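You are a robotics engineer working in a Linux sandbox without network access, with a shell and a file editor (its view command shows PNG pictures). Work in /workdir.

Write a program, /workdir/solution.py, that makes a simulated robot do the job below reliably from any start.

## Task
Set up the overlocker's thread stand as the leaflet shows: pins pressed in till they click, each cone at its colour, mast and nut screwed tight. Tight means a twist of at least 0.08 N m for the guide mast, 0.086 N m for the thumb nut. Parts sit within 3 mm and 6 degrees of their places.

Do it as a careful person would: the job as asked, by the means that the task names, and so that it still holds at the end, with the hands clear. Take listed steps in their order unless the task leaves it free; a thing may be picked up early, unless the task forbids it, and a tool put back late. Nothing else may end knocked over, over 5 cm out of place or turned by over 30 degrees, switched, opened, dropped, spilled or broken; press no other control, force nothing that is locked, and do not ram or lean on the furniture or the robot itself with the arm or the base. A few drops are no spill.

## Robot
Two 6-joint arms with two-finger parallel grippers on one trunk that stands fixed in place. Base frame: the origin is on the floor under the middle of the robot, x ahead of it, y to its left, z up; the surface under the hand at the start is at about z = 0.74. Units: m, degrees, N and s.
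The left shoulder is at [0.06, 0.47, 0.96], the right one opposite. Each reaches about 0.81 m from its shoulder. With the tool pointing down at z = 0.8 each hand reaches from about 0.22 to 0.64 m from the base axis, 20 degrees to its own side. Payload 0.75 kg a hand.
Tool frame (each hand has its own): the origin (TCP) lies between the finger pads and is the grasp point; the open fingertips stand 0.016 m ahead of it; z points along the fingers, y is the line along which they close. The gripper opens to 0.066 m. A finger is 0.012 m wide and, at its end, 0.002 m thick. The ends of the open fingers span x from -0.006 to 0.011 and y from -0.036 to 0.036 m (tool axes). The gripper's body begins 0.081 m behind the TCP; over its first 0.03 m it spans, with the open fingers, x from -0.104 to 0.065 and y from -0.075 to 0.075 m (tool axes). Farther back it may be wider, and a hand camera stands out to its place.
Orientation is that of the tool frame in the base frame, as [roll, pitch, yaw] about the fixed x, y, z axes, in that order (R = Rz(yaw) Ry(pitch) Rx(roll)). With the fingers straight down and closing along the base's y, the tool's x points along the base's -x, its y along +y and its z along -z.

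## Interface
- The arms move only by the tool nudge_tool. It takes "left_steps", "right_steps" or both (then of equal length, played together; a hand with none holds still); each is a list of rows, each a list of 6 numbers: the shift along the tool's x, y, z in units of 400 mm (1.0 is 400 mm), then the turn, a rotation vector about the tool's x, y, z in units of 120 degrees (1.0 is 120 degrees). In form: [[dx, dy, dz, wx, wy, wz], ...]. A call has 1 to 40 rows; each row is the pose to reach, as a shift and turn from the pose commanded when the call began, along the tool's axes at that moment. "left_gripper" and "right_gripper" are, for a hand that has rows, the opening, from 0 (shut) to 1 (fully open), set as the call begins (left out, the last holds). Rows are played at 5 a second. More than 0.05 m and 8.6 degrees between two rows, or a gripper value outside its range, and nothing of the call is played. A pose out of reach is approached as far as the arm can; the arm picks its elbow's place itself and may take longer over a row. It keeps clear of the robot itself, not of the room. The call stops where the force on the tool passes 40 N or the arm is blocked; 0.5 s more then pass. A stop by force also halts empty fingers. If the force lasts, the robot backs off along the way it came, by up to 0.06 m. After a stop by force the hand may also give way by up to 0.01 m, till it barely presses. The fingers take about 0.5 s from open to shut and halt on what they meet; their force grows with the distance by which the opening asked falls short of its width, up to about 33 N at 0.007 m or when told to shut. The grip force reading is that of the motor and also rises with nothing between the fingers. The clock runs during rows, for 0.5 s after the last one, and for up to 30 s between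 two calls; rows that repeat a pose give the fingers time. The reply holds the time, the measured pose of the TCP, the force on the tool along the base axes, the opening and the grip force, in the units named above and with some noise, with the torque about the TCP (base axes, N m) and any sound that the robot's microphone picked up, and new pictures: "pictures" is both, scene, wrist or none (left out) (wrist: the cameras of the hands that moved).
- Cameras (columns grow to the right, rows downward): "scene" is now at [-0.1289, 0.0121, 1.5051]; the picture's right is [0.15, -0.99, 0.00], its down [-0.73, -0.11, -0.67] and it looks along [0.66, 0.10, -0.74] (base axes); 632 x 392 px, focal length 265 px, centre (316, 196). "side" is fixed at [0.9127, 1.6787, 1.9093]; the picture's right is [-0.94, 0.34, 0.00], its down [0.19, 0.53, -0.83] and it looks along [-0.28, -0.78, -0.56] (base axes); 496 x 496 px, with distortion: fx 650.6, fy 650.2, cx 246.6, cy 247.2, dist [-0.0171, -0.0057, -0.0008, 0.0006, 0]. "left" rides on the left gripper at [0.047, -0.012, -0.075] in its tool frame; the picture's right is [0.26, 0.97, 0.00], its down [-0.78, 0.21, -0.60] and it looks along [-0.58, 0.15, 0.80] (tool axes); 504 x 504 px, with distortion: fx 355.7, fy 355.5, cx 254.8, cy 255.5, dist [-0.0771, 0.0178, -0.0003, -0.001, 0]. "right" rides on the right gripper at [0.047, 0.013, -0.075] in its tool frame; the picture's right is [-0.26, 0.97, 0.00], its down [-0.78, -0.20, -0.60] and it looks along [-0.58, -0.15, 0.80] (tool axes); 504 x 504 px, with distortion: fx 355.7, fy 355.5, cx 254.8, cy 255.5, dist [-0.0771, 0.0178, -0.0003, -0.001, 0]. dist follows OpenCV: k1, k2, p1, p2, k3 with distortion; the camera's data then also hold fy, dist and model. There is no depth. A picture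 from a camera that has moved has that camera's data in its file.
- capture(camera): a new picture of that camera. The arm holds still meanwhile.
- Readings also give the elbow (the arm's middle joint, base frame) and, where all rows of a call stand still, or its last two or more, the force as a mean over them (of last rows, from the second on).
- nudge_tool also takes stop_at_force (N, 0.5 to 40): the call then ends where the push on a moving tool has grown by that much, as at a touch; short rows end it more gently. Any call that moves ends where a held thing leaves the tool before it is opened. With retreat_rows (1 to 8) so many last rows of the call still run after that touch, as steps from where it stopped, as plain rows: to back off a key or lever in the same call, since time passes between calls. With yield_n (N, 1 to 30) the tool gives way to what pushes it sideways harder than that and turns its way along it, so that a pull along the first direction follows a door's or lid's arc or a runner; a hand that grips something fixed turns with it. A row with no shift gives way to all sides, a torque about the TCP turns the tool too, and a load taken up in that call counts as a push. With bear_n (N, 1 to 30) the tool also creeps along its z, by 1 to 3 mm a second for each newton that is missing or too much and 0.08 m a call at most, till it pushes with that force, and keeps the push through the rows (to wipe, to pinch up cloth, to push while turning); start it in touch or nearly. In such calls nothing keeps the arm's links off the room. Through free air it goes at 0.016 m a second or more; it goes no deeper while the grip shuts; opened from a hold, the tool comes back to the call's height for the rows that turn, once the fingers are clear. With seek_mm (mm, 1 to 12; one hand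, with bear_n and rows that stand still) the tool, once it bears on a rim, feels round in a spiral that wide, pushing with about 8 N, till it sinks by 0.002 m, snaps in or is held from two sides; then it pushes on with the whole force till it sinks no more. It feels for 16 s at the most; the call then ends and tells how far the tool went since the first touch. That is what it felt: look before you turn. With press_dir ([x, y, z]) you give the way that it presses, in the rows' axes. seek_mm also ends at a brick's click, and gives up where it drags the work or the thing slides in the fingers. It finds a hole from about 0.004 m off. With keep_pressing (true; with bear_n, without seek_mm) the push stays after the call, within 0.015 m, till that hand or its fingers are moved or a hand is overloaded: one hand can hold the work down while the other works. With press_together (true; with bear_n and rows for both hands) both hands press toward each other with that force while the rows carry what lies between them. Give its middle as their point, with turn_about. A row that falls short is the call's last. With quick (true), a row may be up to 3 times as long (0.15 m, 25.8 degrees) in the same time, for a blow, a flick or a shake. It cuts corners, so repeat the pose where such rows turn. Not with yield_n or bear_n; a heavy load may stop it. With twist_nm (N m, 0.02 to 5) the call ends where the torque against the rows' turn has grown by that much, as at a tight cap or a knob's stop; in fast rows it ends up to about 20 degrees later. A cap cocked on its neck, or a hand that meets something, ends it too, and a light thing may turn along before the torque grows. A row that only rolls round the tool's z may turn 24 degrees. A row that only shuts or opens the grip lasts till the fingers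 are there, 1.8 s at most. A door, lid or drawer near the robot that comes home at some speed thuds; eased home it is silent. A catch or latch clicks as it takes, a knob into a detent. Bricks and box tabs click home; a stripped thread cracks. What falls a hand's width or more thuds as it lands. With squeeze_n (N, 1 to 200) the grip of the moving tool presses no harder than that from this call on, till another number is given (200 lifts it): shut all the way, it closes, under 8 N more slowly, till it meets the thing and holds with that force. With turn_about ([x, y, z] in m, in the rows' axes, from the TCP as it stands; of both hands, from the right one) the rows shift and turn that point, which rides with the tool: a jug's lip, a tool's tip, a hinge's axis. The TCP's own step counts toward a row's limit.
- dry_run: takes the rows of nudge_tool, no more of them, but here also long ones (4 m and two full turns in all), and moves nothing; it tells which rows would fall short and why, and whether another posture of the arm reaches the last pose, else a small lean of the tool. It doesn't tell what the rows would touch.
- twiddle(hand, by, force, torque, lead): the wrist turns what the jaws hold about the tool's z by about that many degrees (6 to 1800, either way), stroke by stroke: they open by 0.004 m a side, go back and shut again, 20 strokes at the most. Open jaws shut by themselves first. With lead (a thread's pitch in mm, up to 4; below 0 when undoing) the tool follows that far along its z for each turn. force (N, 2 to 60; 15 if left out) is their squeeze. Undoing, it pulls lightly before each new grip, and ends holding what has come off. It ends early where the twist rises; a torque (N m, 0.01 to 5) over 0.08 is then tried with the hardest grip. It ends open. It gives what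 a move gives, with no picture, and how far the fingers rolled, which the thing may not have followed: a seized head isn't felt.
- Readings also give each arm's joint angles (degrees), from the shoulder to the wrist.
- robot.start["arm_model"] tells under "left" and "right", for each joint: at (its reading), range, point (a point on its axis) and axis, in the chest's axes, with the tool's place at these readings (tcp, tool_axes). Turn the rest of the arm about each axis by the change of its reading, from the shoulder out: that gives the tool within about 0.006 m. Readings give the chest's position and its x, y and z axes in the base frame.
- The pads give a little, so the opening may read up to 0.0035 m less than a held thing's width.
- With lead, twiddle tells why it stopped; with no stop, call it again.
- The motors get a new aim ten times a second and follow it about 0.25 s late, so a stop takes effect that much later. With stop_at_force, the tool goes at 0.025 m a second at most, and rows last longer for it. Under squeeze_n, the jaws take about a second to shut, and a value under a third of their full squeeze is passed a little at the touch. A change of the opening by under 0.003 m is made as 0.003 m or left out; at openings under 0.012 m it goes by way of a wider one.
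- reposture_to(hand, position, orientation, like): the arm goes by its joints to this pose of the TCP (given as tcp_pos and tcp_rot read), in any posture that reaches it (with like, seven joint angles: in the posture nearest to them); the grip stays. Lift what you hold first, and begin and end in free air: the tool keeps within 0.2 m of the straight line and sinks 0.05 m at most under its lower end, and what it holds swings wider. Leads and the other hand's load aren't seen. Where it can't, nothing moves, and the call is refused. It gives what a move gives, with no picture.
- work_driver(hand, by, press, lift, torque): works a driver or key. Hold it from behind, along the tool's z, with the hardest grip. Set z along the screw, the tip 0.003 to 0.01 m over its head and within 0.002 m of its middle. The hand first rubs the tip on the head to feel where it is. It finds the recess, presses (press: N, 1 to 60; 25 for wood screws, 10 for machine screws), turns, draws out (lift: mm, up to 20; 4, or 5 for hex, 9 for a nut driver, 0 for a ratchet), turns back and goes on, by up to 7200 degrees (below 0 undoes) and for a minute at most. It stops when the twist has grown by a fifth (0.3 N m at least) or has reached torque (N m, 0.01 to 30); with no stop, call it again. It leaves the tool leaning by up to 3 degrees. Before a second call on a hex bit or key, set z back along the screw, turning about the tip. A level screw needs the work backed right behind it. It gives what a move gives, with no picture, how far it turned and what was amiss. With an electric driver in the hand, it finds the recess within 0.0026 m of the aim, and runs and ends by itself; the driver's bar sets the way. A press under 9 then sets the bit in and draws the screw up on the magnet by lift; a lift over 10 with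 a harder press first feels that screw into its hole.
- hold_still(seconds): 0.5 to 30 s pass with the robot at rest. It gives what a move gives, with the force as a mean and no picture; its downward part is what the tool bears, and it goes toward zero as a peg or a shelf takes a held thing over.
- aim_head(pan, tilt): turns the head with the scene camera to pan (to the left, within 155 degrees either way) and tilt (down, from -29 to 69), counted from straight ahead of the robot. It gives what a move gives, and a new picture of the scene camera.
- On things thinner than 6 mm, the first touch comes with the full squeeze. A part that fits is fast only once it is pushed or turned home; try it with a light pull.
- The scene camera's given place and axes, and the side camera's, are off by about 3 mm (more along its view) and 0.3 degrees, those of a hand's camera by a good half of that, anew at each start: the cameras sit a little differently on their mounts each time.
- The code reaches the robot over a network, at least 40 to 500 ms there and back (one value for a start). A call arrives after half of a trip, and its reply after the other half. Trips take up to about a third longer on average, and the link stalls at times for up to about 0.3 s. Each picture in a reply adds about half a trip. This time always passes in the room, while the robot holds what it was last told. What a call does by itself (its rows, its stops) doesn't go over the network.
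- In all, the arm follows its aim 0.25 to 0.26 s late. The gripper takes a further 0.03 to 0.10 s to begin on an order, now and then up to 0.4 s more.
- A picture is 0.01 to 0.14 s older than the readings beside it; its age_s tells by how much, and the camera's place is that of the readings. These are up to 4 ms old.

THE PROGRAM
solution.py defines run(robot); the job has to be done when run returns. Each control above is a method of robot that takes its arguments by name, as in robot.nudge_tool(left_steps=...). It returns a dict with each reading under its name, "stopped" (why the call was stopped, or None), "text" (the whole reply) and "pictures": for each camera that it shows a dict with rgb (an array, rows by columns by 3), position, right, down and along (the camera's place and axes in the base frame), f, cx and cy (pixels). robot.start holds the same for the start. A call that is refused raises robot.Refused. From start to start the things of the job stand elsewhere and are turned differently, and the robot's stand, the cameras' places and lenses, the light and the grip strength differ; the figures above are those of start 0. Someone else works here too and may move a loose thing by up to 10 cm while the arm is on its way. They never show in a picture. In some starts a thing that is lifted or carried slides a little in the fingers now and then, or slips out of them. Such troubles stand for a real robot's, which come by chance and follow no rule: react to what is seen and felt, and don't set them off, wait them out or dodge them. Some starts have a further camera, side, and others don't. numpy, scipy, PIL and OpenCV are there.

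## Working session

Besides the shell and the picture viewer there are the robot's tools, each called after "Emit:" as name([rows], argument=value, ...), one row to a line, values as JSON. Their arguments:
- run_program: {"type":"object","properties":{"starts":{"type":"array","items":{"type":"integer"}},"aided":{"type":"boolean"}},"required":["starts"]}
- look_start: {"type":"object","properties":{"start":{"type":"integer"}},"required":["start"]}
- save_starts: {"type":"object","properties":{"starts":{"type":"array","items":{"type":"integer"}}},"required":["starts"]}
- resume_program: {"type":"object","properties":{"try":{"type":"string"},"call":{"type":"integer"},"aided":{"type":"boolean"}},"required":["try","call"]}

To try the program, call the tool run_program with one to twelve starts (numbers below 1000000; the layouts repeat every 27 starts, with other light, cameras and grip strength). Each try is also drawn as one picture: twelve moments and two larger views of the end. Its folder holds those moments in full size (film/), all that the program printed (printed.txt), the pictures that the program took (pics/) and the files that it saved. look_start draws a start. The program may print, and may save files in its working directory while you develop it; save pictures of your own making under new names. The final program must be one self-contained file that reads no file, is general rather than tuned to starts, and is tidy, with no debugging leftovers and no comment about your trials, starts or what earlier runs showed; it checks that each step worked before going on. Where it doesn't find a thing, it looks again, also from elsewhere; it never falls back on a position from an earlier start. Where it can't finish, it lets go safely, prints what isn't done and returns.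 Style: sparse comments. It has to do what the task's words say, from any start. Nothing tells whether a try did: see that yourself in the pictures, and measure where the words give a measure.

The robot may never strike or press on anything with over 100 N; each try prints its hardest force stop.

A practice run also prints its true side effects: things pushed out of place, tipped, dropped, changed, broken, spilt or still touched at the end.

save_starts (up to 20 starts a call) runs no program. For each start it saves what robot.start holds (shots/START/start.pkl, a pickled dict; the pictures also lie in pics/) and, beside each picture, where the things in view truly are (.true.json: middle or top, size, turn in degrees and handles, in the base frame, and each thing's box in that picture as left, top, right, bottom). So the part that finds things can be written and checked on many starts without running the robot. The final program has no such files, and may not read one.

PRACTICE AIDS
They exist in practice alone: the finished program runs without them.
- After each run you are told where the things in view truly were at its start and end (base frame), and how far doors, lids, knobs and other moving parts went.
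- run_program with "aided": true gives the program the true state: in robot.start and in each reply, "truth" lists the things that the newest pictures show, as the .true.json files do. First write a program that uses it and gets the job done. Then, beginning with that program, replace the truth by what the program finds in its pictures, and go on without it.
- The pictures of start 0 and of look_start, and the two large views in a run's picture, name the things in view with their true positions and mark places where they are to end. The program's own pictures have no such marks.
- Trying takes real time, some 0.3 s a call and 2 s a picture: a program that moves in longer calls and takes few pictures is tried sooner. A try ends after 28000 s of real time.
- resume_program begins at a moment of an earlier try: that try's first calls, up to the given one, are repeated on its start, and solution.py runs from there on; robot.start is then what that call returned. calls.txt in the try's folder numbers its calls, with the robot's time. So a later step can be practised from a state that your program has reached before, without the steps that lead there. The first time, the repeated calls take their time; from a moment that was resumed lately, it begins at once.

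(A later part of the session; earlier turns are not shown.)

```bash
cd /workdir && cat src/g_hands.py src/h_room.py
```

```text
# ---------------------------------------------------------------- moving

class Hands:
    """Plays motions and keeps the arms' state up to date."""

    def __init__(self, robot):
        self.robot = robot
        self.left, self.right = self.arms = [Arm(name, robot.start) for name in ("left", "right")]
        self.reply, self.snaps, self.parts = robot.start, 0, []

    def other(self, arm):
        return self.left if arm is self.right else self.right

    def take(self, reply):
        self.reply = reply
        self.snaps += "snap" in reply["text"]
        for arm in self.arms:
            arm.read(reply)
            if arm.held:
                arm.held.pose = arm.pose() @ arm.hold

    def send(self, poses, **options):
        """Plays rows to the given commanded poses. Returns whether the call was stopped or fell short."""
        self.take(self.robot.nudge_tool(**{arm.name + "_steps": arm.steps(p) for arm, p in poses.items()}, **options))
        stopped = bool(self.reply["stopped"]) or "out of reach" in self.reply["text"]
        for arm, p in poses.items():
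            arm.aim = p[-1]
            if stopped:
                arm.lose_aim()
        if "left the tool" in self.reply["text"] and any(arm.held for arm in poses):
            self.take(self.robot.hold_still(seconds=1.5))
        for arm in self.arms:
            if arm.held and arm.opening < 0.45 * HANDLING[arm.held.kind].width:
                part, arm.held = arm.held, None
                self.parts.remove(part)
                raise Trouble(f"the {part} has slipped out of the fingers")
        return stopped

    def play(self, commands, **options):
        """Sends joint commands, a list for each arm. Returns whether it stopped early."""
        poses = {arm: arm.rows(c) for arm, c in commands.items()}
        n = max(map(len, poses.values()))
        poses = {arm: p + p[-1:] * (n - len(p)) for arm, p in poses.items()}
        return any(self.send({arm: p[k:k + 40] for arm, p in poses.items()}, **options) for k in range(0, n, 40))

    def follow(self, paths, learn=True, rest=3, **options):
        """Runs joint paths with sag and friction allowed for."""
        led = {arm: arm.lead(path) for arm, path in paths.items()}
        stopped = self.play({arm: c + c[-1:] * rest for arm, (c, _) in led.items()}, **options)
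        if learn and not stopped:
            for arm, path in paths.items():
                arm.learn(path[-1], led[arm][1])
        return stopped

    def shift(self, arm, by, rows=2):
        """Moves the commanded pose without turning it."""
        if self.send({arm: [arm.aim.moved(by)] * rows}):
            raise Trouble("the hand was stopped")

    def creep(self, arm, point, goal, way, beyond=0.0):
        """Leads a point of the tool along a way to the goal, in short steps that each undo the drift of the last.

        It then goes on for the distance beyond without steering. Returns how far the point is past the goal."""
        waist, led = -arm.side * arm.way[0], (arm.pose()(point) - goal) @ way
        while True:
            miss = goal - arm.pose()(point)
            ahead = miss @ way
            note("      creep", miss * 1e3, round(led * 1e3, 1))  #D
            if ahead + beyond < 0.0007 or led > beyond + 0.0025:
                return -ahead
            step = min(ahead + beyond + 0.0003, 0.002)
            by, drift = way * step, miss - way * ahead
            if ahead > 0.0007 or not beyond:
                by += 0.6 * drift
                across = rz(arm.heading(goal))[:, 1]
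                if by @ across * waist < -0.0002:
                    waist = -waist
                    by += across * waist * 0.0015
            self.shift(arm, by * min(1, 0.02 / norm(by)))
            led = step + (-ahead if ahead > 0.003 else led)

    def grip(self, arm, width, wait=4, **options):
        self.send({arm: [arm.aim] * wait}, **{arm.name + "_gripper": min(width / OPEN, 1.0)}, **options)

    def look(self, arm):
        return View(self.robot.capture(camera=arm.name)["pictures"][arm.name], arm)

    def regain_aim(self, arm, q):
        """Goes to the joint angles by an absolute command, so that the commanded pose is known again."""
        pose = arm.chain(q)[0]
        self.take(self.robot.reposture_to(hand=arm.name, position=pose.p.tolist(), like=np.insert(q / RAD, 2, 0).tolist(),
                                          orientation=Rotation.from_matrix(pose.R).as_euler("xyz", degrees=True).tolist()))
        arm.aim, arm.unsure = pose, False
        arm.bias[0] = 0


# ---------------------------------------------------------------- knowing the table

SURVEY = np.array([[-19, -40, 115, 2, 86, -101], [-10, -39, 105, 1, 99, -99], [-6, -7, 97, 6, 108, -30],
                   [34, 9, 70, 15, 110, 19], [47, 13, 74, -13, 86, 62], [66, -23, 94, -7, 80, 114]]) * RAD
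HOME = np.array([10, -35, 110, 0, 90, 0]) * RAD
KIT = [("mast", None, 1), ("pin", None, 4), ("holder", None, 4), *[("cone", c, 1) for c in COLOURS], ("guide", None, 1), ("nut", None, 1)]
STANDING = ("holder", "cone", "nut")
RADIUS = {kind: max(r for _, r in profile) for kind, profile in PROFILES.items()}


def depth_in(mask):
    return cv2.distanceTransform(mask.astype(np.uint8), cv2.DIST_L2, 5) * CELL


def off_base(pose, points):
    """Distance of points from the outline of the base at the pose."""
    return norm(np.maximum(np.abs(pose.inv()(points)[..., :2]) - [0.15, 0.06], 0))


class Room(Hands):
    """Knows where everything is, and moves the hands among it."""

    def __init__(self, robot):
        super().__init__(robot)
        self.base = None
        self.fixed, self.clear = np.array([[0, 0, 0, 0.01]]), None
        self.rng = np.random.default_rng(1)

    def free_arms(self):
        return [arm for arm in self.arms if arm.held is None]

    def loose(self, kind=None, colour=None):
        return [p for p in self.parts if p.seat is None and kind in (None, p.kind) and colour in (None, p.colour)]

    def seated(self, kind):
        return {p.slot: p for p in self.parts if p.seat is not None and p.kind == kind}

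    def set_base(self, pose):
        self.base.pose = pose
        for part in self.parts:
            if part.seat is not None:
                part.pose = pose @ part.seat

    def balls(self, *without):
        return np.vstack([self.fixed] + [p.balls() for p in [self.base, *self.parts] if p is not None and p not in without])

    def space(self, arm, touch=(), without=(), alone=False):
        balls = self.balls(arm.held, *touch, *without)
        if not alone:
            balls = np.vstack([balls, arm_balls(self.other(arm))])
        return Space(arm, balls, np.vstack([np.zeros((0, 4))] + [p.balls() for p in touch]))

    def move(self, arm, goal, opening=None, touch=()):
        """Goes round everything to a tool pose."""
        load = None if arm.held is None else arm.held.balls(arm.hold)
        path = self.space(arm, touch).route(goal, max(arm.opening, opening or 0), load)
        if self.follow({arm: path}, **({} if opening is None else {arm.name + "_gripper": opening / OPEN})):
            raise Trouble("the arm was stopped on its way")

    def go_home(self, arm):
        if arm.held is None and np.abs(arm.q - HOME).max() > 5 * RAD:
            self.move(arm, arm.pose(HOME))

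    def line(self, arm, goal, step=0.012, **options):
        path = arm.line(goal, step)
        if path is None:
            raise Trouble("a place is out of reach")
        return self.follow({arm: path}, **options)

    def look_from(self, postures):
        """Pictures from postures high over the table, each arm on its own side."""
        views = []
        for joints in zip(*postures.values()):
            paths = {arm: self.space(arm, alone=True).route(arm.pose(q), arm.opening) if self.base else arm.sweep(q)
                     for arm, q in zip(postures, joints)}
            if self.follow(paths):
                raise Trouble("the arm was stopped on its way")
            views += [self.look(arm) for arm in postures]
        return views

    def postures_over(self, arm, point, n):
        """High postures that look at the point, as unlike each other as calibration wants them."""
        options = []
        for _ in range(3000):
            x, y, heading, tilt, distance, roll = self.rng.uniform([-0.03, -0.03, -0.7, -0.2, 0.3, -1.6], [0.03, 0.03, 0.7, 0.95, 0.55, 1.6])
            pose = arm.aimed(point + [x, y, 0.02], arm.heading(point) + heading, tilt, distance, roll)
            q, hand = arm.solve(pose), pose(HAND_BALLS[:, :3])
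            if q is not None and strain(q) < 6 and abs(q[5]) < 2.2 and 1.03 < pose.p[2] < 1.16 and hand[:, 2].min() > 1.05 \
                    and min(pose.p[1] * arm.side, (hand[:, 1] * arm.side).min()) > 0.07:
                options.append((q, arm.camera_jacobian(q) / np.repeat([0.0005, 0.0015], 3)[:, None]))
            if len(options) > 120:
                break
        doubt, chosen = np.diag(CAL_SPREAD ** 2), []
        for _ in range(n if options else 0):
            q, J = max(options, key=lambda option: np.linalg.slogdet(np.eye(6) + option[1] @ doubt @ option[1].T)[1])
            doubt = np.linalg.inv(np.linalg.inv(doubt) + J.T @ J)
            chosen.append(q)
        return sorted(chosen, key=lambda q: abs(q[5] - arm.q[5])) or [HOME] * n

    def rise(self):
        for arm in sorted(self.free_arms(), key=lambda arm: -arm.pose().p[2]):
            self.go_home(arm)
            if arm.opening < OPEN - 0.002:
                self.grip(arm, OPEN, 1)

    def sight(self, views):
        """Calibrates the arms on the base. Returns its pose, and how often the less lucky hand has seen it."""
        pose, fits = None, []
        for _ in range(2):
            fits = [(view, pose and sight_base(view, pose) or sight_base(view)) for view in views]
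            fits = [(view, fit) for view, fit in fits if fit]
            if fits:
                pose = calibrate(self.arms, [(view, view.pose.inv() @ fit.pose, fit.info) for view, fit in fits],
                                 pose or flat(*fits[0][1].pose.p[:2], fits[0][1].pose.yaw))
                for view in views:
                    view.update()
        note("sight", "".join(v.arm.name[0] for v, _ in fits), pose and (pose.p * 1e3, pose.yaw / RAD))  #D
        return pose, min(sum(view.arm is arm for view, _ in fits) for arm in self.arms)

    def first_look(self):
        for arm in self.arms:
            self.regain_aim(arm, SURVEY[0])
        views = [self.look(arm) for arm in self.arms] + self.look_from({arm: SURVEY[1:] for arm in self.arms})
        for arm in self.arms:
            arm.wood = np.median(np.vstack([tint_of(table_tones(view)) for view in views if view.arm is arm]), 0)
        pose = self.sight(views)[0]
        for _ in range(4):
            point = pose.p if pose else np.r_[self.rng.uniform([0.35, -0.12], [0.55, 0.12]), TABLE]
            views += self.look_from({arm: self.postures_over(arm, point, 4) for arm in self.arms})
            pose, count = self.sight(views)
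            if count >= 4:
                self.base = Part("base", pose)
                self.take_stock(views)
                return self.map_table(views)
        raise Trouble("the base is not to be seen")

    def unhidden(self, part):
        """The part's model without the edges that other things hide."""
        balls = placed(part.pose.inv(), self.balls(part, *[arm.held for arm in self.arms]))

        def model(eye):
            kind, edges = part.model(eye)
            return kind, edges[~hidden(eye, edges[:, :3], balls)]
        return model

    def sitting(self, part, views):
        """The fit of a part on its seat, where it may not be quite home; None if it isn't there."""
        views = [view for view in views if shown(view, part.balls()[:, :3]).mean() > 0.25]
        views, model = sorted(views, key=lambda view: norm(view.pose.p - part.pose.p))[:4], self.unhidden(part)
        if not views:
            return None
        changes = lattice((Z, 0.01, 0.002), (ROLL, 0.045, 0.015), (PITCH, 0.045, 0.015)) + Z * 0.004
        fit = Fit(model, views, search(model, views, part.pose, changes)[0], np.r_[0.002, 0.002, 0.003, [0.03] * 3], (4, 2.5))
        miss = part.pose.to(fit.pose)
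        note("  sits", part, fit.count, round(fit.share, 2), miss[:3] * 1e3, miss[3:] / RAD, against(self, part, fit.pose))  #D
        keep(self, "sits", part, views, fit)  #D
        return fit if fit.count > 12 and fit.share > 0.4 and norm(miss[:2]) < 0.005 else None

    def find_base(self, views=()):
        """Finds the base again, with all that is on it. Returns the views."""
        self.rise()
        views = list(views)
        for n in (1 if views else 2, 2, 3):
            views += self.look_from({arm: self.postures_over(arm, self.base.pose.p, n) for arm in self.free_arms()})
            near = sorted(views, key=lambda view: -shown(view, self.base.pose(BASE_RIM[:, :3])).mean() + norm(view.pose.p - self.base.pose.p))[:4]
            guesses = [self.base.pose] + [g for g in base_guesses(views) if abs(wrap(g.yaw - self.base.pose.yaw)) < np.pi / 2]
            model, spread = self.unhidden(self.base), np.array([0.03, 0.03, 0, 0, 0, 0.2])
            fit = max((Fit(model, near, guess, spread, (16, 8, 4, 2.5)) for guess in guesses), key=lambda fit: fit.count)
            note("  base found", fit.count, round(fit.share, 2), self.base.pose.to(fit.pose)[[0, 1, 5]] * [1e3, 1e3, 1 / RAD])  #D
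            if fit.count > 80 and fit.share > 0.4:
                self.set_base(fit.pose)
                return views
        raise Trouble("the base is not to be seen")

    def look_round(self):
        """Finds everything anew."""
        self.rise()
        self.take_stock(self.find_base(self.look_from({arm: SURVEY for arm in self.free_arms()})))

    def take_stock(self, views):
        self.parts = [p for p in self.parts if p.seat is not None or any(p is arm.held for arm in self.arms)]
        for kind, colour, n in KIT:
            found = []
            for score, pose in candidates(views, kind, colour, n + 4):
                part = Part(kind, pose, colour)
                fit = locate(part, views, 0.008)
                if fit and score + fit.share > (1.4 if kind == "guide" else 0.9):
                    part.pose = fit.pose
                    found.append((score + fit.share, part))
            for _, part in sorted(found, key=lambda f: -f[0]):
                alike = [p for p in self.parts if p.kind == kind or kind == "pin" and p.kind == "mast"]
                if sum((p.kind, p.colour) == (kind, colour) for p in self.parts) < n \
                        and all(norm((p.pose.p - part.pose.p)[:2]) > 0.025 for p in alike):
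                    self.parts.append(part)
        note("stock", [(str(p), (p.pose.p[:2] * 1e3).round().tolist()) for p in self.loose()])  #D

    def map_table(self, views):
        """Works out where the table is clear, and what else stands on it."""
        taken, wooden = off_base(self.base.pose, GRID) < 0.028, np.zeros(GRID.shape[:2], bool)
        for part in self.loose():
            away = norm((GRID - part.pose.p)[..., :2])
            if part.kind in STANDING:
                taken |= away < RADIUS[part.kind] + (0.03 if part.kind == "cone" else 0.02)
            else:
                wooden |= away < (0.22 if part.kind == "guide" else 0.06)
        table = cv2.medianBlur((taken | (level_map(views, "wood", 0)[0] > 0.2)).astype(np.uint8), 5) > 0
        self.clear = table & (taken | ~wooden | (cv2.blur(level_map(views, "busy", 0.006)[0], (2, 2)) < 0.3))
        beyond = cv2.morphologyEx((~table & (GRID[..., 0] > 0.5) & (abs(GRID[..., 1]) < 0.55)).astype(np.uint8), cv2.MORPH_OPEN, np.ones((9, 9)))
        depth, cells = depth_in(beyond)[::5, ::8], GRID[::5, ::8]
        near = (depth > 0.008) & (depth < 0.12)
        fixed = [np.c_[cells[near] + (TABLE + 3 * (depth[near, None] - 0.014)) * UP, np.full(near.sum(), 0.022)]]
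        for part in self.loose("mast") + self.loose("pin"):
            ring = circle(part.pose.p * [1, 1, 0] + UP * (TABLE + 0.014), 0.022, 8)[:, :3]
            fixed.append(np.c_[ring, np.full(8, 0.014)])
            self.clear &= norm((GRID - part.pose.p)[..., :2]) > 0.03
        self.fixed = np.vstack(fixed)

    def base_in_place(self, view):
        fit = Fit(base_model, [view], self.base.pose, np.array([0.003, 0.003, 0.001, 0.002, 0.002, 0.02]), (8, 4, 2.5))
        note("  base", fit.count, round(fit.share, 2), self.base.pose.to(fit.pose) * 1e3)  #D
        return fit.count > 12 and fit.share > 0.4

    def spots(self, part, yaw, keep_off=False):
        """Points of the table with room for a part, and how much room is left round it there."""
        free = self.clear & (off_base(self.base.pose, GRID) > 0) & np.logical_not(keep_off)
        for other in self.loose():
            if other is not part and other.kind in STANDING:
                free &= norm((GRID - other.pose.p)[..., :2]) > RADIUS[other.kind]
        depth, points = depth_in(np.pad(free, 1))[1:-1, 1:-1], GRID[::3, ::3][free[::3, ::3]] + UP * TABLE
        room = np.min([depth[cell_of(points + ball[:3])] - ball[3] for ball in part.balls(Pose(R=rz(yaw))) if ball[2] < 0.01], 0)
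        return points[room > 0.01], room[room > 0.01]

    def plan_shift(self):
        """The best pull of the base toward easy reach: the poses on the way, and the parts that stand there."""
        depth, standing = depth_in(np.pad(self.clear, 1))[1:-1, 1:-1], [p for p in self.loose() if p.kind in STANDING]
        places, radii = np.array([p.pose.p for p in standing]), np.array([RADIUS[p.kind] for p in standing])
        best = remoteness(self.base.pose, self.arms), [], []
        for shift in lattice((X, 0.26, 0.008), (Y, 0.2, 0.008))[:, :3]:
            effort = min(pull_cost(arm, self.base.pose(STUD), shift) for arm in self.arms)
            poses = dragged(self.base.pose, shift) if effort < best[0] else [self.base.pose]
            cost = 0.5 + remoteness(poses[-1], self.arms) + 8 * norm(shift) + 0.5 * effort
            if cost < best[0]:
                margin = 0.006 + 0.05 * norm(shift)
                room = min(depth[cell_of(pose(BASE_RIM[:, :3]))].min() for pose in poses[2:] or poses)
                gaps = np.min([off_base(pose, places) for pose in poses[2:] or poses], 0) - radii
                cost += (gaps < margin).sum() * 0.7 + (max(margin - room, 0) / 0.006) ** 2 + (np.inf if room == 0 else 0)
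                best = min(best, (cost, poses, [p for p, gap in zip(standing, gaps) if gap < margin]), key=first)
        return best[1:]


def pull_cost(arm, stud, shift):
    """An arm can only draw the base in, more or less toward its shoulder."""
    slant = np.arccos(-0.999 * unit(shift) @ rz(arm.heading(stud + shift))[:, 0]) / RAD
    return (slant / 45) ** 4 if slant < 66 and norm((stud - arm.shoulder)[:2]) < 0.715 else np.inf


def dragged(pose, shift, steps=8):
    """The poses that the base passes through when it is pulled by its stud."""
    poses, stud = [], STUD * [1, 1, 0]
    for _ in range(steps):
        arm = pose.R @ stud
        R = rz(cross(arm, shift / steps)[2] / 0.023) @ pose.R
        poses.append(pose := Pose(pose(stud) + shift / steps - R @ stud, R))
    return poses


def remoteness(pose, arms):
    """The cost of the base's place: the left arm has to reach the holes, and either arm the stud from above."""
    stud, holes = pose(STUD)[:2], pose(HOLES)[:, :2]
    left, right = (arm.shoulder[:2] for arm in arms)
    behind = (unit(holes - stud) * unit(holes - left)).sum(1) > 0.7
    over = [(min(norm(stud - left), norm(stud - right)) - 0.485) / 0.018, (norm(stud - left) - 0.57) / 0.03,
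            ((norm(holes - left) + 0.02 * behind).max() - 0.65) / 0.02]
    return (np.maximum(over, 0) ** 2).sum()
```

```bash
cd /workdir && cat src/i_handle.py
```

```text
# ---------------------------------------------------------------- picking and placing

class Handler(Room):
    """Picks parts up and sets them down."""

    def choose(self, part, target, arms=None):
        """The cheapest way to take a part to a target pose: cost, arm and grip."""
        how, best = HANDLING[part.kind], (np.inf, None, None)
        for arm in arms or self.arms:
            here, there = self.space(arm, touch=[part], alone=True), self.space(arm, without=[part], alone=True)
            for cost, grip in sorted(grips(part.kind), key=first):
                if cost < best[0]:
                    extra, tool = best_turn(here, part.kind, grip, part.pose, how.lift)
                    if target and cost + extra < best[0]:
                        extra += best_turn(there, part.kind, grip, target, how.drop + 0.02)[0]
                    if cost + extra < best[0]:
                        best = cost + extra, arm, part.pose.inv() @ tool
        return best

    def post(self, arm, points, other=None, opening=OPEN, without=(), pitch=45 * RAD, distance=0.19):
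        """Takes a hand to where its camera sees the points well. Returns whether there is such a place."""
        screens = np.vstack([self.balls(*without), arm_balls(self.other(arm))])
        pose = self.space(arm).viewpoint(points, distance, opening, screens, other, pitch)
        if pose:
            self.move(arm, pose, opening)
        return bool(pose)

    def post_watcher(self, arm, point, without):
        """Lets the other hand watch a point that the arm works at. Returns that hand, or None."""
        beside = [p for p in self.parts if norm((p.pose.p - point)[:2]) < 0.012]
        points, watcher = point + np.outer([-0.005, 0.005, 0.015], UP), self.other(arm)
        return watcher if self.post(watcher, points, arm.camera().p, OPEN, without + beside, 30 * RAD) else None

    def pick(self, arm, part, grip):
        how, views = HANDLING[part.kind], []
        ready = grip.moved(-grip.axis * APPROACH)
        self.go_home(self.other(arm))
        if part.kind in ("mast", "pin", "guide"):
            points = part.pose(np.linspace(grip(PAD), grip(PAD) - UP * min(0.04, how.height), 3))
            if self.post(arm, points, (part.pose @ ready)(arm.mount.p), OPEN, [part], 35 * RAD):
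                views.append(self.look(arm))
        self.move(arm, part.pose @ ready, how.opening)
        views.append(self.look(arm))
        fit = locate(part, views, 0.01)
        note("pick", part, arm.name, "tilt", round(np.arccos(-grip.axis[2] * 0.99999) / RAD), fit and (fit.count, round(fit.share, 2), part.pose.to(fit.pose)[:3] * 1e3, against(self, part, fit.pose)))  #D
        keep(self, "pick", part, views, fit)  #D
        if not fit or fit.share < 0.45:
            raise Trouble(f"the {part} is not where it was")
        part.pose = fit.pose
        tool = part.pose @ grip
        self.close_in(arm, tool)
        self.grip(arm, 0, 7, squeeze_n=how.squeeze)
        note("  gripped", arm.opening, self.reply[arm.name + "_grasp_force"], (arm.pose()(PAD) - tool(PAD)) * 1e3)  #D
        if abs(arm.opening + 0.001 - how.width) > 0.004:
            self.release(arm, how.opening)
            raise Trouble(f"the {part} is not in the fingers")
        arm.held, arm.hold = part, arm.pose().inv() @ part.pose
        arm.hold.p[1] -= arm.hold(grip(PAD))[1]
        part.seat = None
        self.line(arm, arm.pose().moved(part.pose.axis * how.lift), 0.008)

    def close_in(self, arm, tool, point=PAD):
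        for back in (0.022, 0.009):
            self.line(arm, tool.moved(-tool.axis * back), 0.008)
        self.creep(arm, point, tool(point), tool.axis)

    def release(self, arm, opening):
        arm.held = None
        self.grip(arm, opening, 3)
        tool = arm.pose()
        self.line(arm, tool.moved(-tool.axis * APPROACH))

    def look_both(self, arm, watcher, kind=None):
        """Views of the working hand and the watching one, each shifted so that it sees a part's seat in its known place."""
        views, shares = [self.look(arm)], []
        if watcher:
            side = np.sign(arm.pose().inv()(watcher.camera().p)[1])
            views.append(self.look(watcher).without(arm.pose()((FINGER[:12] + [0, arm.opening / 2, 0]) * [1, side, 1]), 0.001))
        model = {"guide": mast_model, "nut": stud_model}.get(kind)
        pose = self.base.pose @ Pose(STUD) if model else self.base.pose
        for view in views:
            clear = view.without(arm.held.balls()[:, :3], 0.004) if arm.held and kind != "guide" else view
            fit = Fit(model or self.unhidden(self.base), [clear], pose, np.r_[[0.0015] * 3, [0.001] * 3], (6, 3, 2.5))
            note("    anchor", view.arm.name, fit.count, round(fit.share, 2), (fit.pose.p - pose.p) * 1e3)  #D
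            shares.append(fit.share)
            if fit.count > 15 and fit.share > 0.3:
                view.pose = pose @ fit.pose.inv() @ view.pose
        if watcher and max(shares) < 0.25:
            raise Trouble("the base is not where it was")
        return views

    def measure_hold(self, arm, views):
        """Finds how the held part lies in the fingers: it may have slid, or swung about their closing line."""
        part, tool = arm.held, arm.pose()
        pivot = tool.R[:, 1]
        swing, along = np.r_[cross(pivot, part.pose.p - tool(PAD)), pivot], np.r_[unit(cross(pivot, UP)), 0, 0, 0]
        step = 0.001 / max(HANDLING[part.kind].height, 0.04)
        changes = lattice((swing, 8 * step, step), (along, 0.003, 0.001), (Z, 0.008, 0.002), (np.r_[pivot, 0, 0, 0], 0.002, 0.001))
        fit = Fit(part.model, views, search(part.model, views, part.pose, changes)[0], np.r_[[0.003] * 3, [0.05] * 3], (4, 3, 2.5))
        note("  held", fit.count, round(fit.share, 2), part.pose.to(fit.pose)[:3] * 1e3, part.pose.to(fit.pose)[3:] / RAD, against(self, part, fit.pose))  #D
        keep(self, "held", part, views, fit)  #D
        if fit.share > 0.35:
            part.pose, arm.hold = fit.pose, tool.inv() @ fit.pose
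        return fit

    def measure_lean(self, arm, pin, views):
        """A pin has some play in its hole. The hand steps aside to see it past the holder."""
        views, tool, space = [view.without(arm.held.balls()[:, :3], 0.005) for view in views], arm.pose(), self.space(arm)
        sides = [tool.moved(tool.R @ [-0.012, y, 0] * [1, 1, 0] + UP * 0.005) for y in (-0.045, 0.045)]
        cost, side = min([(space.cost([side], arm.opening) + max(0.01 - space.gap(arm.solve(side), arm.opening, arm.held.balls(arm.hold)), 0) * 1e3, side)
                          for side in sides if arm.solve(side) is not None], key=first, default=(np.inf, None))
        if cost < np.inf:
            self.line(arm, side)
            views.append(self.look_both(arm, None)[0].without(arm.held.balls()[:, :3], 0.005))
            self.line(arm, tool)
        model, leans = pin.above(0.016), lattice((ROLL, 0.05, 0.008), (PITCH, 0.05, 0.008))
        upright = Pose(pin.pose.p, self.base.pose.R)
        fit = Fit(model, views, search(model, views, upright, leans)[0], np.r_[[0.0003] * 3, [0.03] * 3], (3, 2.5))
        note("  lean", round(cost, 1), fit.count, round(fit.share, 2), fit.doubt[3:5] / RAD, upright.to(fit.pose)[3:5] / RAD, against(self, pin, fit.pose))  #D
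        keep(self, "lean", pin, views, fit)  #D
        return fit.pose if fit.count > 12 else upright

    def bring(self, arm, target, height):
        """Carries the held part to a height over the target, and returns the target turned to suit the hand."""
        kind = arm.held.kind
        cost, tool = best_turn(self.space(arm, alone=True), kind, arm.hold.inv(), target, height)
        if cost == np.inf:
            raise Trouble(f"the {arm.held} can't be brought to its place")
        self.move(arm, tool.moved(UP * height))
        return tool @ arm.hold

    def thread(self, arm, seat, pin=None):
        """Lowers the held part into or over its place, far enough to be guided by it.

        Returns the seat's pose and the hand that has watched."""
        part, how = arm.held, HANDLING[arm.held.kind]
        target = self.bring(arm, self.base.pose @ seat, how.drop + 0.022)
        entry = target.moved(UP * how.drop)
        watcher = self.post_watcher(arm, entry.p, [part, self.base, *self.seated("guide").values()])

        def over(height):
            self.line(arm, entry.moved(UP * height) @ arm.hold.inv(), 0.008)

        for attempt in range(8):
            views = self.look_both(arm, watcher, part.kind)
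            self.measure_hold(arm, views)
            if part.pose.lean > 4 * RAD:
                over(0.022)
                continue
            if pin:
                entry.p = self.measure_lean(arm, pin, views)(UP * 0.09)
            over(0.01)
            self.measure_hold(arm, self.look_both(arm, watcher, part.kind))
            if part.pose.lean < 2.5 * RAD:
                offset = np.r_[self.rng.normal(0, 0.0003 * (attempt // 2), 2), 0]
                depth = self.creep(arm, arm.hold.p, entry.p + offset, -UP, 0.004)
                note("  try", attempt, (part.pose.p - entry.p) * 1e3, arm.force)  #D
                if 0.0027 < depth < 0.009:
                    return target, watcher
            self.line(arm, arm.pose().moved(UP * (entry.p[2] + 0.022 - part.pose.p[2])), 0.008)
        raise Trouble(f"the {part} won't go into its place")

    def lower(self, arm, target):
        """Lowers the held part to the target."""
        self.line(arm, arm.pose().moved(target.p + UP * 0.009 - arm.held.pose.p), 0.006, learn=False)
        self.creep(arm, arm.hold.p, target.p + UP * 0.001, -UP)
        note("  down", (arm.held.pose.p - target.p) * 1e3, arm.force)  #D

    def plan_aside(self, part, target, keep_off=False):
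        """The best free spot on the table from which a part can be taken to the target: cost, arm, grip and spot."""
        home, best = part.pose, (np.inf, None, None, None)
        for yaw in target.yaw + np.array([0, -0.8, 0.8]) if part.kind == "guide" else [home.yaw]:
            points, room = self.spots(part, yaw, keep_off)
            rough = (np.maximum(0.04 - room, 0) / 0.012) ** 2
            for place in home.p, target.p:
                shoulder = min((arm.shoulder for arm in self.arms), key=lambda shoulder: norm(shoulder - place))
                rough += (np.maximum(abs(norm((points - shoulder)[:, :2]) - 0.44) - 0.1, 0) / 0.06) ** 2
            for _ in range(20):
                if rough.min(initial=np.inf) < best[0]:
                    k = np.argmin(rough)
                    spot = Pose(points[k], rz(yaw))
                    cost, arm, grip = self.choose(part, spot)
                    part.pose = spot
                    cost += 0.5 * rough[k] + self.choose(part, target)[0]
                    part.pose, best = home, min(best, (cost, arm, grip, spot), key=first)
                    rough[norm(points - spot.p) < 0.04] = np.inf
        return best

    def set_aside(self, part, cost, arm, grip, spot):
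        note("aside", part, round(cost, 1), arm and arm.name, spot and spot.p)  #D
        if cost == np.inf:
            raise Trouble(f"there is no free spot for the {part}")
        self.pick(arm, part, grip)
        self.put_down(arm, spot)

    def put_down(self, arm, spot):
        part = arm.held
        spot = self.bring(arm, spot, 0.025)
        self.measure_hold(arm, [self.look(arm)])
        self.line(arm, spot.moved(UP * 0.008) @ arm.hold.inv(), 0.008)
        self.creep(arm, arm.hold.p, spot.p + UP * 0.001, -UP)
        self.release(arm, HANDLING[part.kind].opening)
        part.pose = flat(*part.pose.p[:2], part.pose.yaw)

    def drag(self, goal):
        """Pulls the base by its stud toward a point, if possible along the line on which the fingers close."""
        start, best = self.base.pose(STUD + UP * 0.008), (np.inf, None, None, None)
        shift = (goal - start) * [1, 1, 0]
        for arm in self.arms:
            space = self.space(arm, touch=[self.base], alone=True)
            for share, skew, tilt in product((1, 0.6, 0.3), range(-90, 91, 15), range(-30, 51, 5)):
                tool = Pose(start, tool_axes(arm.heading(start) + skew * RAD, tilt * RAD)) @ Pose(-PAD)
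                cost = pull_cost(arm, start, shift * share) + (tilt / 35) ** 2 - 3 * (tool.R[:, 1] @ unit(shift)) ** 2 + 15 - 12 * share
                if cost < best[0]:
                    poses = [tool.moved(-tool.axis * APPROACH)] + [tool.moved(shift * share * k) for k in np.linspace(0, 1.05, 5)]
                    best = min(best, (cost + space.cost(poses, 0.03), arm, tool, shift * share), key=first)
        cost, arm, tool, shift = best
        note("drag", round(cost, 1), arm and arm.name, shift, tool and round(np.arccos(-tool.axis[2] * 0.9999) / RAD))  #D
        if cost == np.inf:
            raise Trouble("the base's stud is out of reach")
        self.go_home(self.other(arm))
        self.move(arm, tool.moved(-tool.axis * APPROACH), 0.03)
        if not self.base_in_place(self.look(arm)):
            raise Trouble("the base is not where it was")
        self.close_in(arm, tool)
        self.grip(arm, 0, 6, squeeze_n=200)
        tool = arm.pose()
        self.haul(arm, shift)
        self.set_base(dragged(self.base.pose, (arm.pose().p - tool.p) * [1, 1, 0])[-1])
        self.relax(arm)
        self.release(arm, 0.03)

    def haul(self, arm, shift):
        """Draws the hand in steadily, with the soft waist led ahead as far as keeps the hand on its line."""
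        tool, way, q = arm.pose(), unit(shift), arm.q
        across, n = cross(way, UP), int(norm(shift) / 0.009) + 1
        lead = -4.2 * RAD * arm.side * (way @ rz(arm.heading(tool.p))[:, 1])
        for shares in np.linspace(0, 1, 8 * n + 1)[1:].reshape(n, 8):
            path = [arm.solve(tool.moved((shift + 0.005 * way) * share - 0.004 * UP), q) for share in shares]
            if any(q is None for q in path) or self.play({arm: [q - arm.lag(q, 0) + lead * np.eye(6)[0] for q in path]}):
                break
            q, off = path[-1], (arm.pose().p - tool.p) @ across
            note("    haul", round((arm.pose().p - tool.p) @ way * 1e3), round(off * 1e3), round(lead / RAD, 1), arm.force, arm.opening)  #D
            if abs(off) > 0.015 or arm.opening < 0.003:
                break
            lead = np.clip(lead + 1.2 * arm.side * off, -4.6 * RAD, 4.6 * RAD)

    def relax(self, arm):
        self.play({arm: [arm.q - arm.lag(arm.q, 0)] * 2})
```

```bash
cd /workdir && cat src/j_job.py; cat src/dev.py; cat tools/j1.py
```

```text
# ---------------------------------------------------------------- the job

# Height of the grip, width there, opening and squeeze for screwing.
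SCREWS = {"mast": (0.1975, 0.021, 0.036, 60), "nut": (0.015, 0.03, 0.046, 13)}
TWIST = 0.12
# How much the guide's droop lessens while the nut comes down on it by one turn.
DROOP_PER_TURN = 2.6 * RAD


class Job(Handler):
    checked = False

    def shift_base(self):
        """Clears the way and pulls the base to where the arms can work on it from above."""
        for _ in range(6):
            poses, in_way = self.plan_shift()
            note("shift", round(remoteness(self.base.pose, self.arms), 1), poses and round(remoteness(poses[-1], self.arms), 1), [str(p) for p in in_way], self.reply["clock"])  #D
            if not poses or remoteness(self.base.pose, self.arms) < remoteness(poses[-1], self.arms) + 1.5:
                break
            lane = np.min([off_base(pose, GRID) for pose in poses], 0) < 0.012
            for part in in_way:
                seat = SEATS[part.kind][COLOURS.index(part.colour) if part.colour else 0]
                self.set_aside(part, *self.plan_aside(part, poses[-1] @ seat, lane))
            self.drag(poses[-1](STUD))
            self.find_base()
        self.base.fast = True

    def fetch(self, kind):
        """Picks up a part for the open seat that is hardest to serve. Returns the arm that holds it."""
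        options = []
        for slot, seat in enumerate(SEATS[kind]):
            if slot not in self.seated(kind):
                parts = self.loose(kind, COLOURS[slot] if kind == "cone" else None)
                if not parts:
                    raise Trouble(f"a {kind} is not to be seen")
                options.append(min([(*self.choose(part, self.base.pose @ seat), part, slot, parts) for part in parts], key=first))
        cost, arm, grip, part, slot, parts = max(options, key=first)
        note("fetch", kind, slot, [round(float(cost), 1)], self.reply["clock"])  #D
        if cost > 5 and kind not in ("mast", "pin"):
            target = self.base.pose @ SEATS[kind][slot]
            handy = min(parts, key=lambda p: self.choose(p, None)[0] + 10 * norm(p.pose.p - target.p))
            plan = self.plan_aside(handy, target)
            if plan[0] + 3 < cost:
                self.set_aside(part := handy, *plan)
                cost, arm, grip = self.choose(part, target)
                note("fetch", kind, slot, [round(float(cost), 1)], self.reply["clock"])  #D
        if cost == np.inf:
            raise Trouble(f"no {kind} can be taken to its place")
        self.pick(arm, part, grip)
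        part.slot = slot
        return arm

    def mount(self, kind):
        arm = next((arm for arm in self.arms if arm.held), None) or self.fetch(kind)
        part, slot = arm.held, arm.held.slot
        seat = SEATS[kind][slot]
        target, watcher = self.thread(arm, seat, self.seated("pin")[slot] if kind == "holder" else None)
        if kind == "pin":
            part.fast = self.press(arm, arm.hold(UP * HANDLING[kind].height), target.p, 21)
        elif kind in SCREWS:
            self.shift(arm, UP * (target.p[2] + 0.005 - part.pose.p[2]), 3)
        else:
            self.lower(arm, target)
        self.release(arm, HANDLING[kind].opening)
        part.seat = seat @ DROOP if kind == "guide" else seat
        part.pose = self.base.pose @ part.seat
        if not self.sitting(part, self.look_both(arm, watcher)):
            note("  NOT SITTING")  #D
            pass
        note("  left", part, against(self, part, part.pose))  #D

    def press(self, arm, point, hole, limit):
        """Bears down harder and harder, with a point of the tool steered over the hole. Returns whether something clicked."""
        tool, snaps, lead = arm.pose(), self.snaps, np.zeros(3)
        for force in np.arange(3, 42, 2.5):
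            lead[:2] = np.clip(lead[:2] + 0.7 * (hole - arm.pose()(point))[:2], -0.012, 0.012)
            q = arm.solve(tool.moved(lead), arm.q)
            if q is None or self.play({arm: [q - arm.lag(q, arm.way) + arm.give(q, -UP * force)] * 3}):
                break
            note("  press", force, (arm.pose()(point) - np.r_[hole[:2], tool(point)[2]]) * 1e3, lead[:2] * 1e3, arm.force)  #D
            if self.snaps > snaps or tool.p[2] - arm.pose().p[2] > 0.013 or arm.force[2] > limit:
                break
        self.relax(arm)
        return self.snaps > snaps

    def tamp(self, pin):
        """Presses a pin home from above with the fingertips, when it is too tight for the pads' friction."""
        top, options = pin.pose(UP * 0.09), []
        for arm in self.arms:
            space = self.space(arm, touch=[pin], alone=True)
            for skew, tilt in product(range(-90, 91, 15), range(0, 51, 5)):
                tip = np.array([0.004 + min(tilt, 10) * 0.0003, 0, 0.0158])
                tool = Pose(top, tool_axes(arm.heading(top) + skew * RAD, tilt * RAD)) @ Pose(-tip)
                options.append((space.cost([tool, tool.moved(UP * 0.025)], 0.004) + (tilt / 15) ** 2, arm, tool, tip))
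        cost, arm, tool, tip = min(options, key=first)
        note("tamp", round(cost, 1), arm.name, round(np.arccos(-tool.axis[2] * 0.9999) / RAD))  #D
        if cost == np.inf:
            raise Trouble("the pin is out of reach")
        self.go_home(self.other(arm))
        self.move(arm, tool.moved(UP * 0.025), 0.002)
        fit = self.sitting(pin, self.look_both(arm, self.post_watcher(arm, top - UP * 0.02, [pin])))
        if not fit:
            self.parts.remove(pin)
            raise Trouble("the pin is not in its hole")
        seen = fit.pose(UP * 0.09)
        seen[:2] += 0.3 * (top - seen)[:2]
        self.line(arm, tool.moved(seen - top + UP * 0.012), 0.008)
        self.creep(arm, tip, seen + UP * 0.001, -UP)
        pin.fast = self.press(arm, tip, top, 31) or abs(arm.pose()(tip)[2] - top[2]) < 0.0012
        note("  tamped", (arm.pose()(tip) - top) * 1e3, pin.fast)  #D
        self.line(arm, arm.pose().moved(UP * 0.03))
        if not pin.fast:
            raise Trouble("the pin has not clicked")

    def screw(self, part, angle):
        """Turns a part in strokes of the upright hand. It is fast once the twist has stopped two strokes running."""
        height, width, opening, squeeze = SCREWS[part.kind]
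        point = part.pose.p + UP * height
        arm = min(self.arms, key=lambda a: norm((point - a.shoulder)[:2]))
        tilt = np.clip((norm((point - arm.shoulder)[:2]) - 0.495) / WRIST, 0, 8 * RAD)
        tool = Pose(point, tool_axes(arm.heading(point), tilt)) @ Pose(-PAD * [0, 1, 1])
        pivot, stops, there = PAD * [0, 1, 1], 0, True
        self.go_home(self.other(arm))
        self.move(arm, tool.moved(UP * 0.022), OPEN, [part])
        while there and stops < 2 and (abs(angle) > RAD or stops):
            swing = 24 * RAD if stops else np.clip(angle / 2, -150 * RAD, 150 * RAD)
            self.roll(arm, -swing, 24 * RAD, **{arm.name + "_gripper": opening / OPEN})
            miss = arm.pose()(pivot) - point
            if norm(miss[:2]) > 0.002 or not -0.006 < miss[2] < 0.002:
                self.close_in(arm, tool @ Pose(R=rz(-swing)), pivot)
            self.grip(arm, 0, 7, squeeze_n=squeeze if swing > 0 else 200)
            there = abs(arm.opening + 0.001 - width) < 0.004
            if there:
                stopped = self.roll(arm, swing, (4 if stops else 10) * RAD, **({"twist_nm": TWIST} if swing > 0 else {}))
                stops = stops + 1 if "torque grew" in self.reply["text"] else 0
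                squeeze += 5 * (stopped and not stops)
                angle = max(angle - 2 * swing, 0)
            note("  stroke", round(swing / RAD), miss * 1e3, arm.opening, self.reply[arm.name + "_moment"][2], round(-arm.side * arm.q[5] / RAD), (arm.pose()(pivot) - point) * 1e3, stops)  #D
            self.grip(arm, opening, 2)
            self.look(arm)  #D
            note("    ", against(self, part, part.pose), [(t["name"][-4:], t["yaw"], t["tilt"]) for t in self.robot.truth if t["name"] in ("guide mast", "thumb nut", "thread guide")])  #D
        part.fast = stops == 2
        self.line(arm, arm.pose().moved(UP * 0.02))
        self.grip(arm, OPEN, 1)
        if not there:
            self.parts.remove(part)
            raise Trouble(f"the {part} is not on its thread")

    def tighten(self, part):
        self.screw(part, 16 * np.pi)
        if not part.fast:
            raise Trouble(f"the {part} does not get tight")

    def sight_guide(self, guide):
        """Looks how far the guide is turned against the base, and how far it droops."""
        points, seat = guide.pose([[x, BAR, GUIDE_TOP] for x in (-0.03, 0, 0.03)]), SEATS["guide"][0]
        others = [p for p in self.parts if p.kind in ("guide", "nut", "mast")]
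        for arm in sorted(self.arms, key=lambda arm: norm(arm.shoulder - guide.pose.p)):
            self.go_home(self.other(arm))
            if self.post(arm, points, None, OPEN, others, 55 * RAD, 0.24):
                views, model = [self.look(arm)], self.unhidden(guide)
                starts = [self.base.pose @ seat @ Pose(R=rz(yaw * RAD)) @ Pose().toward(DROOP, share)
                          for yaw in range(0, 360, 10) for share in (0, 0.33, 0.67, 1)]
                guess = max((search(model, views, pose, lattice((YAW, 0.09, 0.011))) for pose in starts), key=lambda found: found[1])[0]
                fit = Fit(model, views, guess, np.array([0.0005, 0.0005, 0.0005, 0.03, 0.03, 0.05]), (6, 4, 2.5))
                angle = wrap(fit.pose.yaw - self.base.pose.yaw)
                note("  askew", fit.count, round(fit.share, 2), round(angle / RAD, 1), fit.doubt[3:] / RAD, against(self, guide, fit.pose))  #D
                keep(self, "askew", guide, views, fit)  #D
                if fit.share > 0.5:
                    guide.seat = Pose(seat.p, self.base.pose.R.T @ fit.pose.R)
                    self.set_base(self.base.pose)
                    return abs(angle), fit.pose.lean
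        raise Trouble("the guide is not to be seen")

    def square(self, guide, nut):
        """The nut takes the guide along as it comes down on it, so the guide is set straight just before it is clamped."""
        for _ in range(12):
            askew, droop = self.sight_guide(guide)
            if droop > 2.2 * RAD:
                self.screw(nut, 2 * np.pi * (min(droop, DROOP.lean) / DROOP_PER_TURN - 0.5))
            elif askew < (3.5 if nut.fast else 2) * RAD:
                guide.fast = True
                return
            elif nut.fast:
                self.screw(nut, -150 * RAD)
            else:
                self.swing_guide(guide)
        raise Trouble("the guide stays askew")

    def swing_guide(self, guide):
        """The fingers go astride the guide's bar and lead it over the cones."""
        target, options = self.base.pose @ SEATS["guide"][0] @ Pose(R=rz(0.5 * RAD)), []
        angle = wrap(target.yaw - guide.pose.yaw)
        poses = [guide.pose.moved(0, UP * a) for a in np.linspace(0, np.clip(angle, -0.8, 0.8), 4)]
        for arm in self.arms:
            space = self.space(arm, touch=[guide], alone=True)
            for x, heading, tilt in product((-0.09, -0.06, -0.03, 0.03, 0.06, 0.09), (0, np.pi), range(-30, 56, 10)):
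                grip = Pose((x, BAR, 0.004), tool_axes(heading, tilt * RAD)) @ Pose(-PAD)
                tools = [pose @ grip @ Pose(-UP * back) for pose in poses[::3] for back in (APPROACH, 0)]
                options.append((space.cost(tools, 0.036) + (tilt / 40) ** 2 + 0.06 / abs(x), arm, grip))
        cost, arm, grip = min(options, key=first)
        note("swing", round(cost, 1), arm.name, grip(PAD), round(np.arccos(-grip.axis[2] * 0.9999) / RAD))  #D
        if cost == np.inf:
            raise Trouble("the guide is out of reach")
        self.go_home(self.other(arm))
        self.move(arm, guide.pose @ grip @ Pose(-UP * APPROACH), 0.036)
        self.close_in(arm, guide.pose @ grip)
        self.grip(arm, 0.017, 3, squeeze_n=5)
        for pose in poses[1:]:
            self.line(arm, pose @ grip, 0.004, learn=False)
        for _ in range(6):
            miss = (pose @ grip)(PAD) - arm.pose()(PAD)
            note("    lead", miss * 1e3, round(miss @ pose.R[:, 1] * 1e3, 1), arm.force, arm.opening)  #D
            if abs(miss @ pose.R[:, 1]) < 0.0007:
                break
            self.shift(arm, 0.8 * miss)
        guide.seat, guide.pose = self.base.pose.inv() @ pose, pose
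        self.relax(arm)
        self.release(arm, 0.036)

    def inspect(self):
        """A last look at the whole stand. What is amiss becomes an open step again."""
        guide = self.seated("guide")[0]
        guide.fast = self.sight_guide(guide)[0] < 3.5 * RAD
        self.checked = guide.fast

    def roll(self, arm, angle, step, **options):
        """Rolls the hand about its own axis to an angle of the last joint."""
        by = angle + arm.side * arm.q[5]
        n = int(abs(by) / step) + 1
        return self.send({arm: [arm.aim @ Pose(R=rz(by * min(k / n, 1))) for k in range(1, n + 2)]}, **options)

    def next_step(self):
        """What is to be done next, as words and as a call; None when all is done."""
        if self.clear is None:
            return "find the parts", self.first_look
        if not self.base.fast:
            return "bring the base into reach", self.shift_base
        for kind, seats in SEATS.items():
            seated = self.seated(kind)
            for part in seated.values():
                if kind == "pin" and not part.fast:
                    return f"press pin {len(seated)} home", partial(self.tamp, part)
            if len(seated) < len(seats):
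                return f"put {kind} {len(seated) + 1} of {len(seats)} in its place", partial(self.mount, kind)
            if kind == "nut" and not self.seated("guide")[0].fast:
                return "set the guide straight", partial(self.square, self.seated("guide")[0], seated[0])
            if kind in SCREWS and not seated[0].fast:
                return f"screw the {kind} tight", partial(self.tighten, seated[0])
        return None if self.checked else ("check the stand", self.inspect)

    def recover(self):
        """Gets the hands free and finds everything anew."""
        for arm in self.arms:
            if arm.held and arm.held.kind not in ("mast", "pin"):
                self.put_away(arm)
        self.look_round()

    def put_away(self, arm):
        part = arm.held
        points, room = self.spots(part, part.pose.yaw)
        for k in np.argsort(norm(points - part.pose.p) - 3 * np.minimum(room, 0.04))[:200:5]:
            spot = Pose(points[k], rz(part.pose.yaw))
            if best_turn(self.space(arm, alone=True), part.kind, arm.hold.inv(), spot, 0.025)[0] < 6:
                self.go_home(self.other(arm))
                return self.put_down(arm, spot)
        raise Trouble(f"there is no free spot for the {part}")


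def run(robot):
    job, failures, upset = Job(robot), Counter(), False
    while step := job.next_step():
        try:
            if upset:
                job.recover()
            upset = False
            step[1]()
        except Trouble as trouble:
            print(f"Trying to {step[0]}: {trouble}.")
            upset = True
            failures[step[0]] += 1
            if failures[step[0]] > 4:
                print(f"Not done: {step[0]}, and all that follows.")
                break
    job.rise()
import pickle, os, time, traceback
np.set_printoptions(suppress=True, linewidth=200, precision=2)
class Rec:
    def __init__(s, robot):
        s._r = robot; s.start = robot.start; s.Refused = robot.Refused; s.n = 0; s.truth = []; s.tbase = None
    def __getattr__(s, name):
        f = getattr(s._r, name)
        def g(**kw):
            r = f(**kw); s.n += 1
            if r.get('truth') and r.get('pictures'):
                s.truth = r['truth']
                for t in r['truth']:
                    if t['name'] == 'stand base': s.tbase = t
            if heard(r): say('    HEARD', s.n, heard(r))
            return r
        return g
_out = open('out.txt', 'w')
def say(*a): print(*a, file=_out, flush=True)
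note = say
def truth_of(reply, name): return [t for t in reply['truth'] if t['name'] == name]
import sys, types
def _register():
    m = sys.modules.get('sol') or types.ModuleType('sol'); sys.modules['sol'] = m
    for k, v in list(globals().items()):
        if isinstance(v, (type, types.FunctionType)) and v.__module__ in (__name__, 'sol'):
            v.__module__ = 'sol'; setattr(m, k, v)
def dump(obj, name):
    _register(); pickle.dump(obj, open(name, 'wb'))
def load(name):
    _register(); return pickle.load(open(name, 'rb'))
View.__getstate__ = lambda s: dict(s.__dict__, maps={})
Hands.__getstate__ = lambda s: dict(s.__dict__, robot=None)
def tr(robot, *names):
    out = {}
    for cam in ('scene', 'side'):
        try: r = robot.capture(camera=cam)
        except Exception: continue
        for t in r['truth']:
            if not names or t['name'] in names: out[(t['name'], tuple(t['centre']))] = (t['name'], t['centre'], t['yaw'], t['tilt'])
        if len(names) == 1 and out: break
    return list(out.values())
def brief(r, n):
    return f"t={r['clock']} F={r[n+'_contact_force']} M={r[n+'_moment']} op={r[n+'_opening']} gf={r[n+'_grasp_force']} stop={r['stopped']} " + ' | '.join(l for l in r['text'].split('\n') if not l.startswith(('left_', 'right_', 'clock', 'chest', 'head')))
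def run(robot):
    robot = Rec(robot)
    try: main(robot)
    except Exception: say(traceback.format_exc()); print('EXC')
NAME = {'pin': 'spool pin', 'mast': 'guide mast', 'holder': 'cone holder', 'cone': 'overlock cone', 'nut': 'thumb nut', 'guide': 'thread guide', 'base': 'stand base'}
def heard(r):
    return ' | '.join(l for l in r['text'].split('\n') if l and 'joints allow' not in l and 'stops so far' not in l and not l.startswith(('left_', 'right_', 'left : [', 'right : [', 'clock', 'chest', 'head', 'taken', 'pictures')))
def against(job, part, pose):
    """truth minus mine: centre xy, foot z, true tilt"""
    rb = job.robot
    if not rb.tbase: return ''
    G = job.base.pose @ flat(*rb.tbase['centre'][:2], rb.tbase['yaw'] * RAD).inv()
    c = pose([0, -0.027, 0.006]) if part.kind == 'guide' else pose(UP * PROFILES[part.kind][-1][0] / 2)
    T = [t for t in rb.truth if t['name'] == NAME[part.kind]]
    if not T: return 'T:none'
    t = min(T, key=lambda t: norm(G(t['centre']) - c))
    d = (G(t['centre']) - c) * 1e3
    return 'T:%.1f,%.1f,z%.1f,tilt%s/%.1f' % (d[0], d[1], d[2], t['tilt'], pose.lean / RAD) + (' yaw%.0f' % (wrap((t['yaw'] - rb.tbase['yaw']) * RAD) / RAD) if part.kind == 'guide' else '')
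_kept = [0]
def keep(job, tag, part, views, fit):
    _kept[0] += 1
    dump((tag, copy(part), views, fit), 'k%03d.pkl' % _kept[0]); say('    kept', _kept[0])
def checkpoint(job, name):
    job.calls = job.robot.n
    open('ck_%s.txt' % name, 'w').write(str(job.reply['clock'])); dump(job, 'ck_%s.pkl' % name); say('CHECKPOINT', name, job.robot.n, job.reply['clock'])
def restore(robot, path):
    job = load('/workdir/runs/' + path); job.robot = robot; robot.n = job.calls
    return job
Hands.__getstate__ = lambda s: dict(s.__dict__, robot=None, reply={k: v for k, v in s.reply.items() if k != 'pictures'})
Part.fast = Part.snug = False
Hands.snaps = 0
def resume(robot):
    import glob
    for f in sorted(glob.glob('/workdir/runs/*/ck_*.pkl'), reverse=True):
        t = f[:-4] + '.txt'
        if os.path.exists(t) and not -0.2 < robot.start['clock'] - float(open(t).read()) < 1.6: continue
        J = load(f)
        if -0.2 < robot.start['clock'] - J.reply['clock'] < 1.6 and norm(np.array(J.reply['left_tcp_pos']) - robot.start.get('left_tcp_pos', J.reply['left_tcp_pos'])) < 0.002:
            for p in J.seated('guide').values():
                if not J.seated('nut'): p.seat = SEATS['guide'][0] @ DROOP
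            J.set_base(J.base.pose); say('RESUMED', f); J.robot = robot; robot.n = J.calls
            return J
    raise RuntimeError('no checkpoint at %s' % robot.start['clock'])
def judge(J):
    rb = J.robot; T = {}
    for cam in ('left', 'right', 'scene', 'side'):
        try: r = rb.capture(camera=cam)
        except Exception: continue
        for t in r.get('truth', []): T[(t['name'], tuple(t['centre']))] = t
    b = rb.tbase
    if not b: return
    B = flat(*b['centre'][:2], b['yaw'] * RAD).inv(); out = []
    for t in sorted(T.values(), key=lambda t: t['name']):
        if t['name'] == 'stand base': continue
        kind = [k for k, v in NAME.items() if v == t['name']]
        if not kind: continue
        kind = kind[0]; c = B(t['centre']); mid = [0, -0.027, 0.006] if kind == 'guide' else UP * PROFILES[kind][-1][0] / 2
        d = min((c - s(mid) for s in SEATS[kind]), key=norm) * 1e3
        out.append('%s%.0f,%.0f,%.0f/%d' % (kind[0], *d, t['tilt']) + ('y%.0f' % (wrap((t['yaw'] - b['yaw']) * RAD) / RAD) if kind == 'guide' else ''))
    say('JUDGE', ' '.join(out))
def main(robot):
    J = Job(robot) if not robot.start['clock'] > 1 else resume(robot)
    failures, upset, n = Counter(), False, 0
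    while step := J.next_step():
        try:
            if upset: J.recover()
            upset = False
            say('STEP', step[0]); step[1](); w = step[0].split()
            checkpoint(J, 'look' if w[0] == 'find' else 'shift' if w[0] == 'bring' else w[2] + 'T' if w[0] == 'screw' else 'tamp' + w[2] if w[0] == 'press' else w[0] if w[0] in ('set', 'check') else w[1] + w[2])
        except Trouble as t:
            say('TROUBLE', step[0], ':', t, '@', '/'.join(f.name for f in traceback.extract_tb(t.__traceback__)[1:]), J.robot.n); upset = True; failures[step[0]] += 1
            if failures[step[0]] > 2: say('GIVEUP'); break
    else: say('DONE', J.reply['clock'])
    judge(J); J.rise()
```

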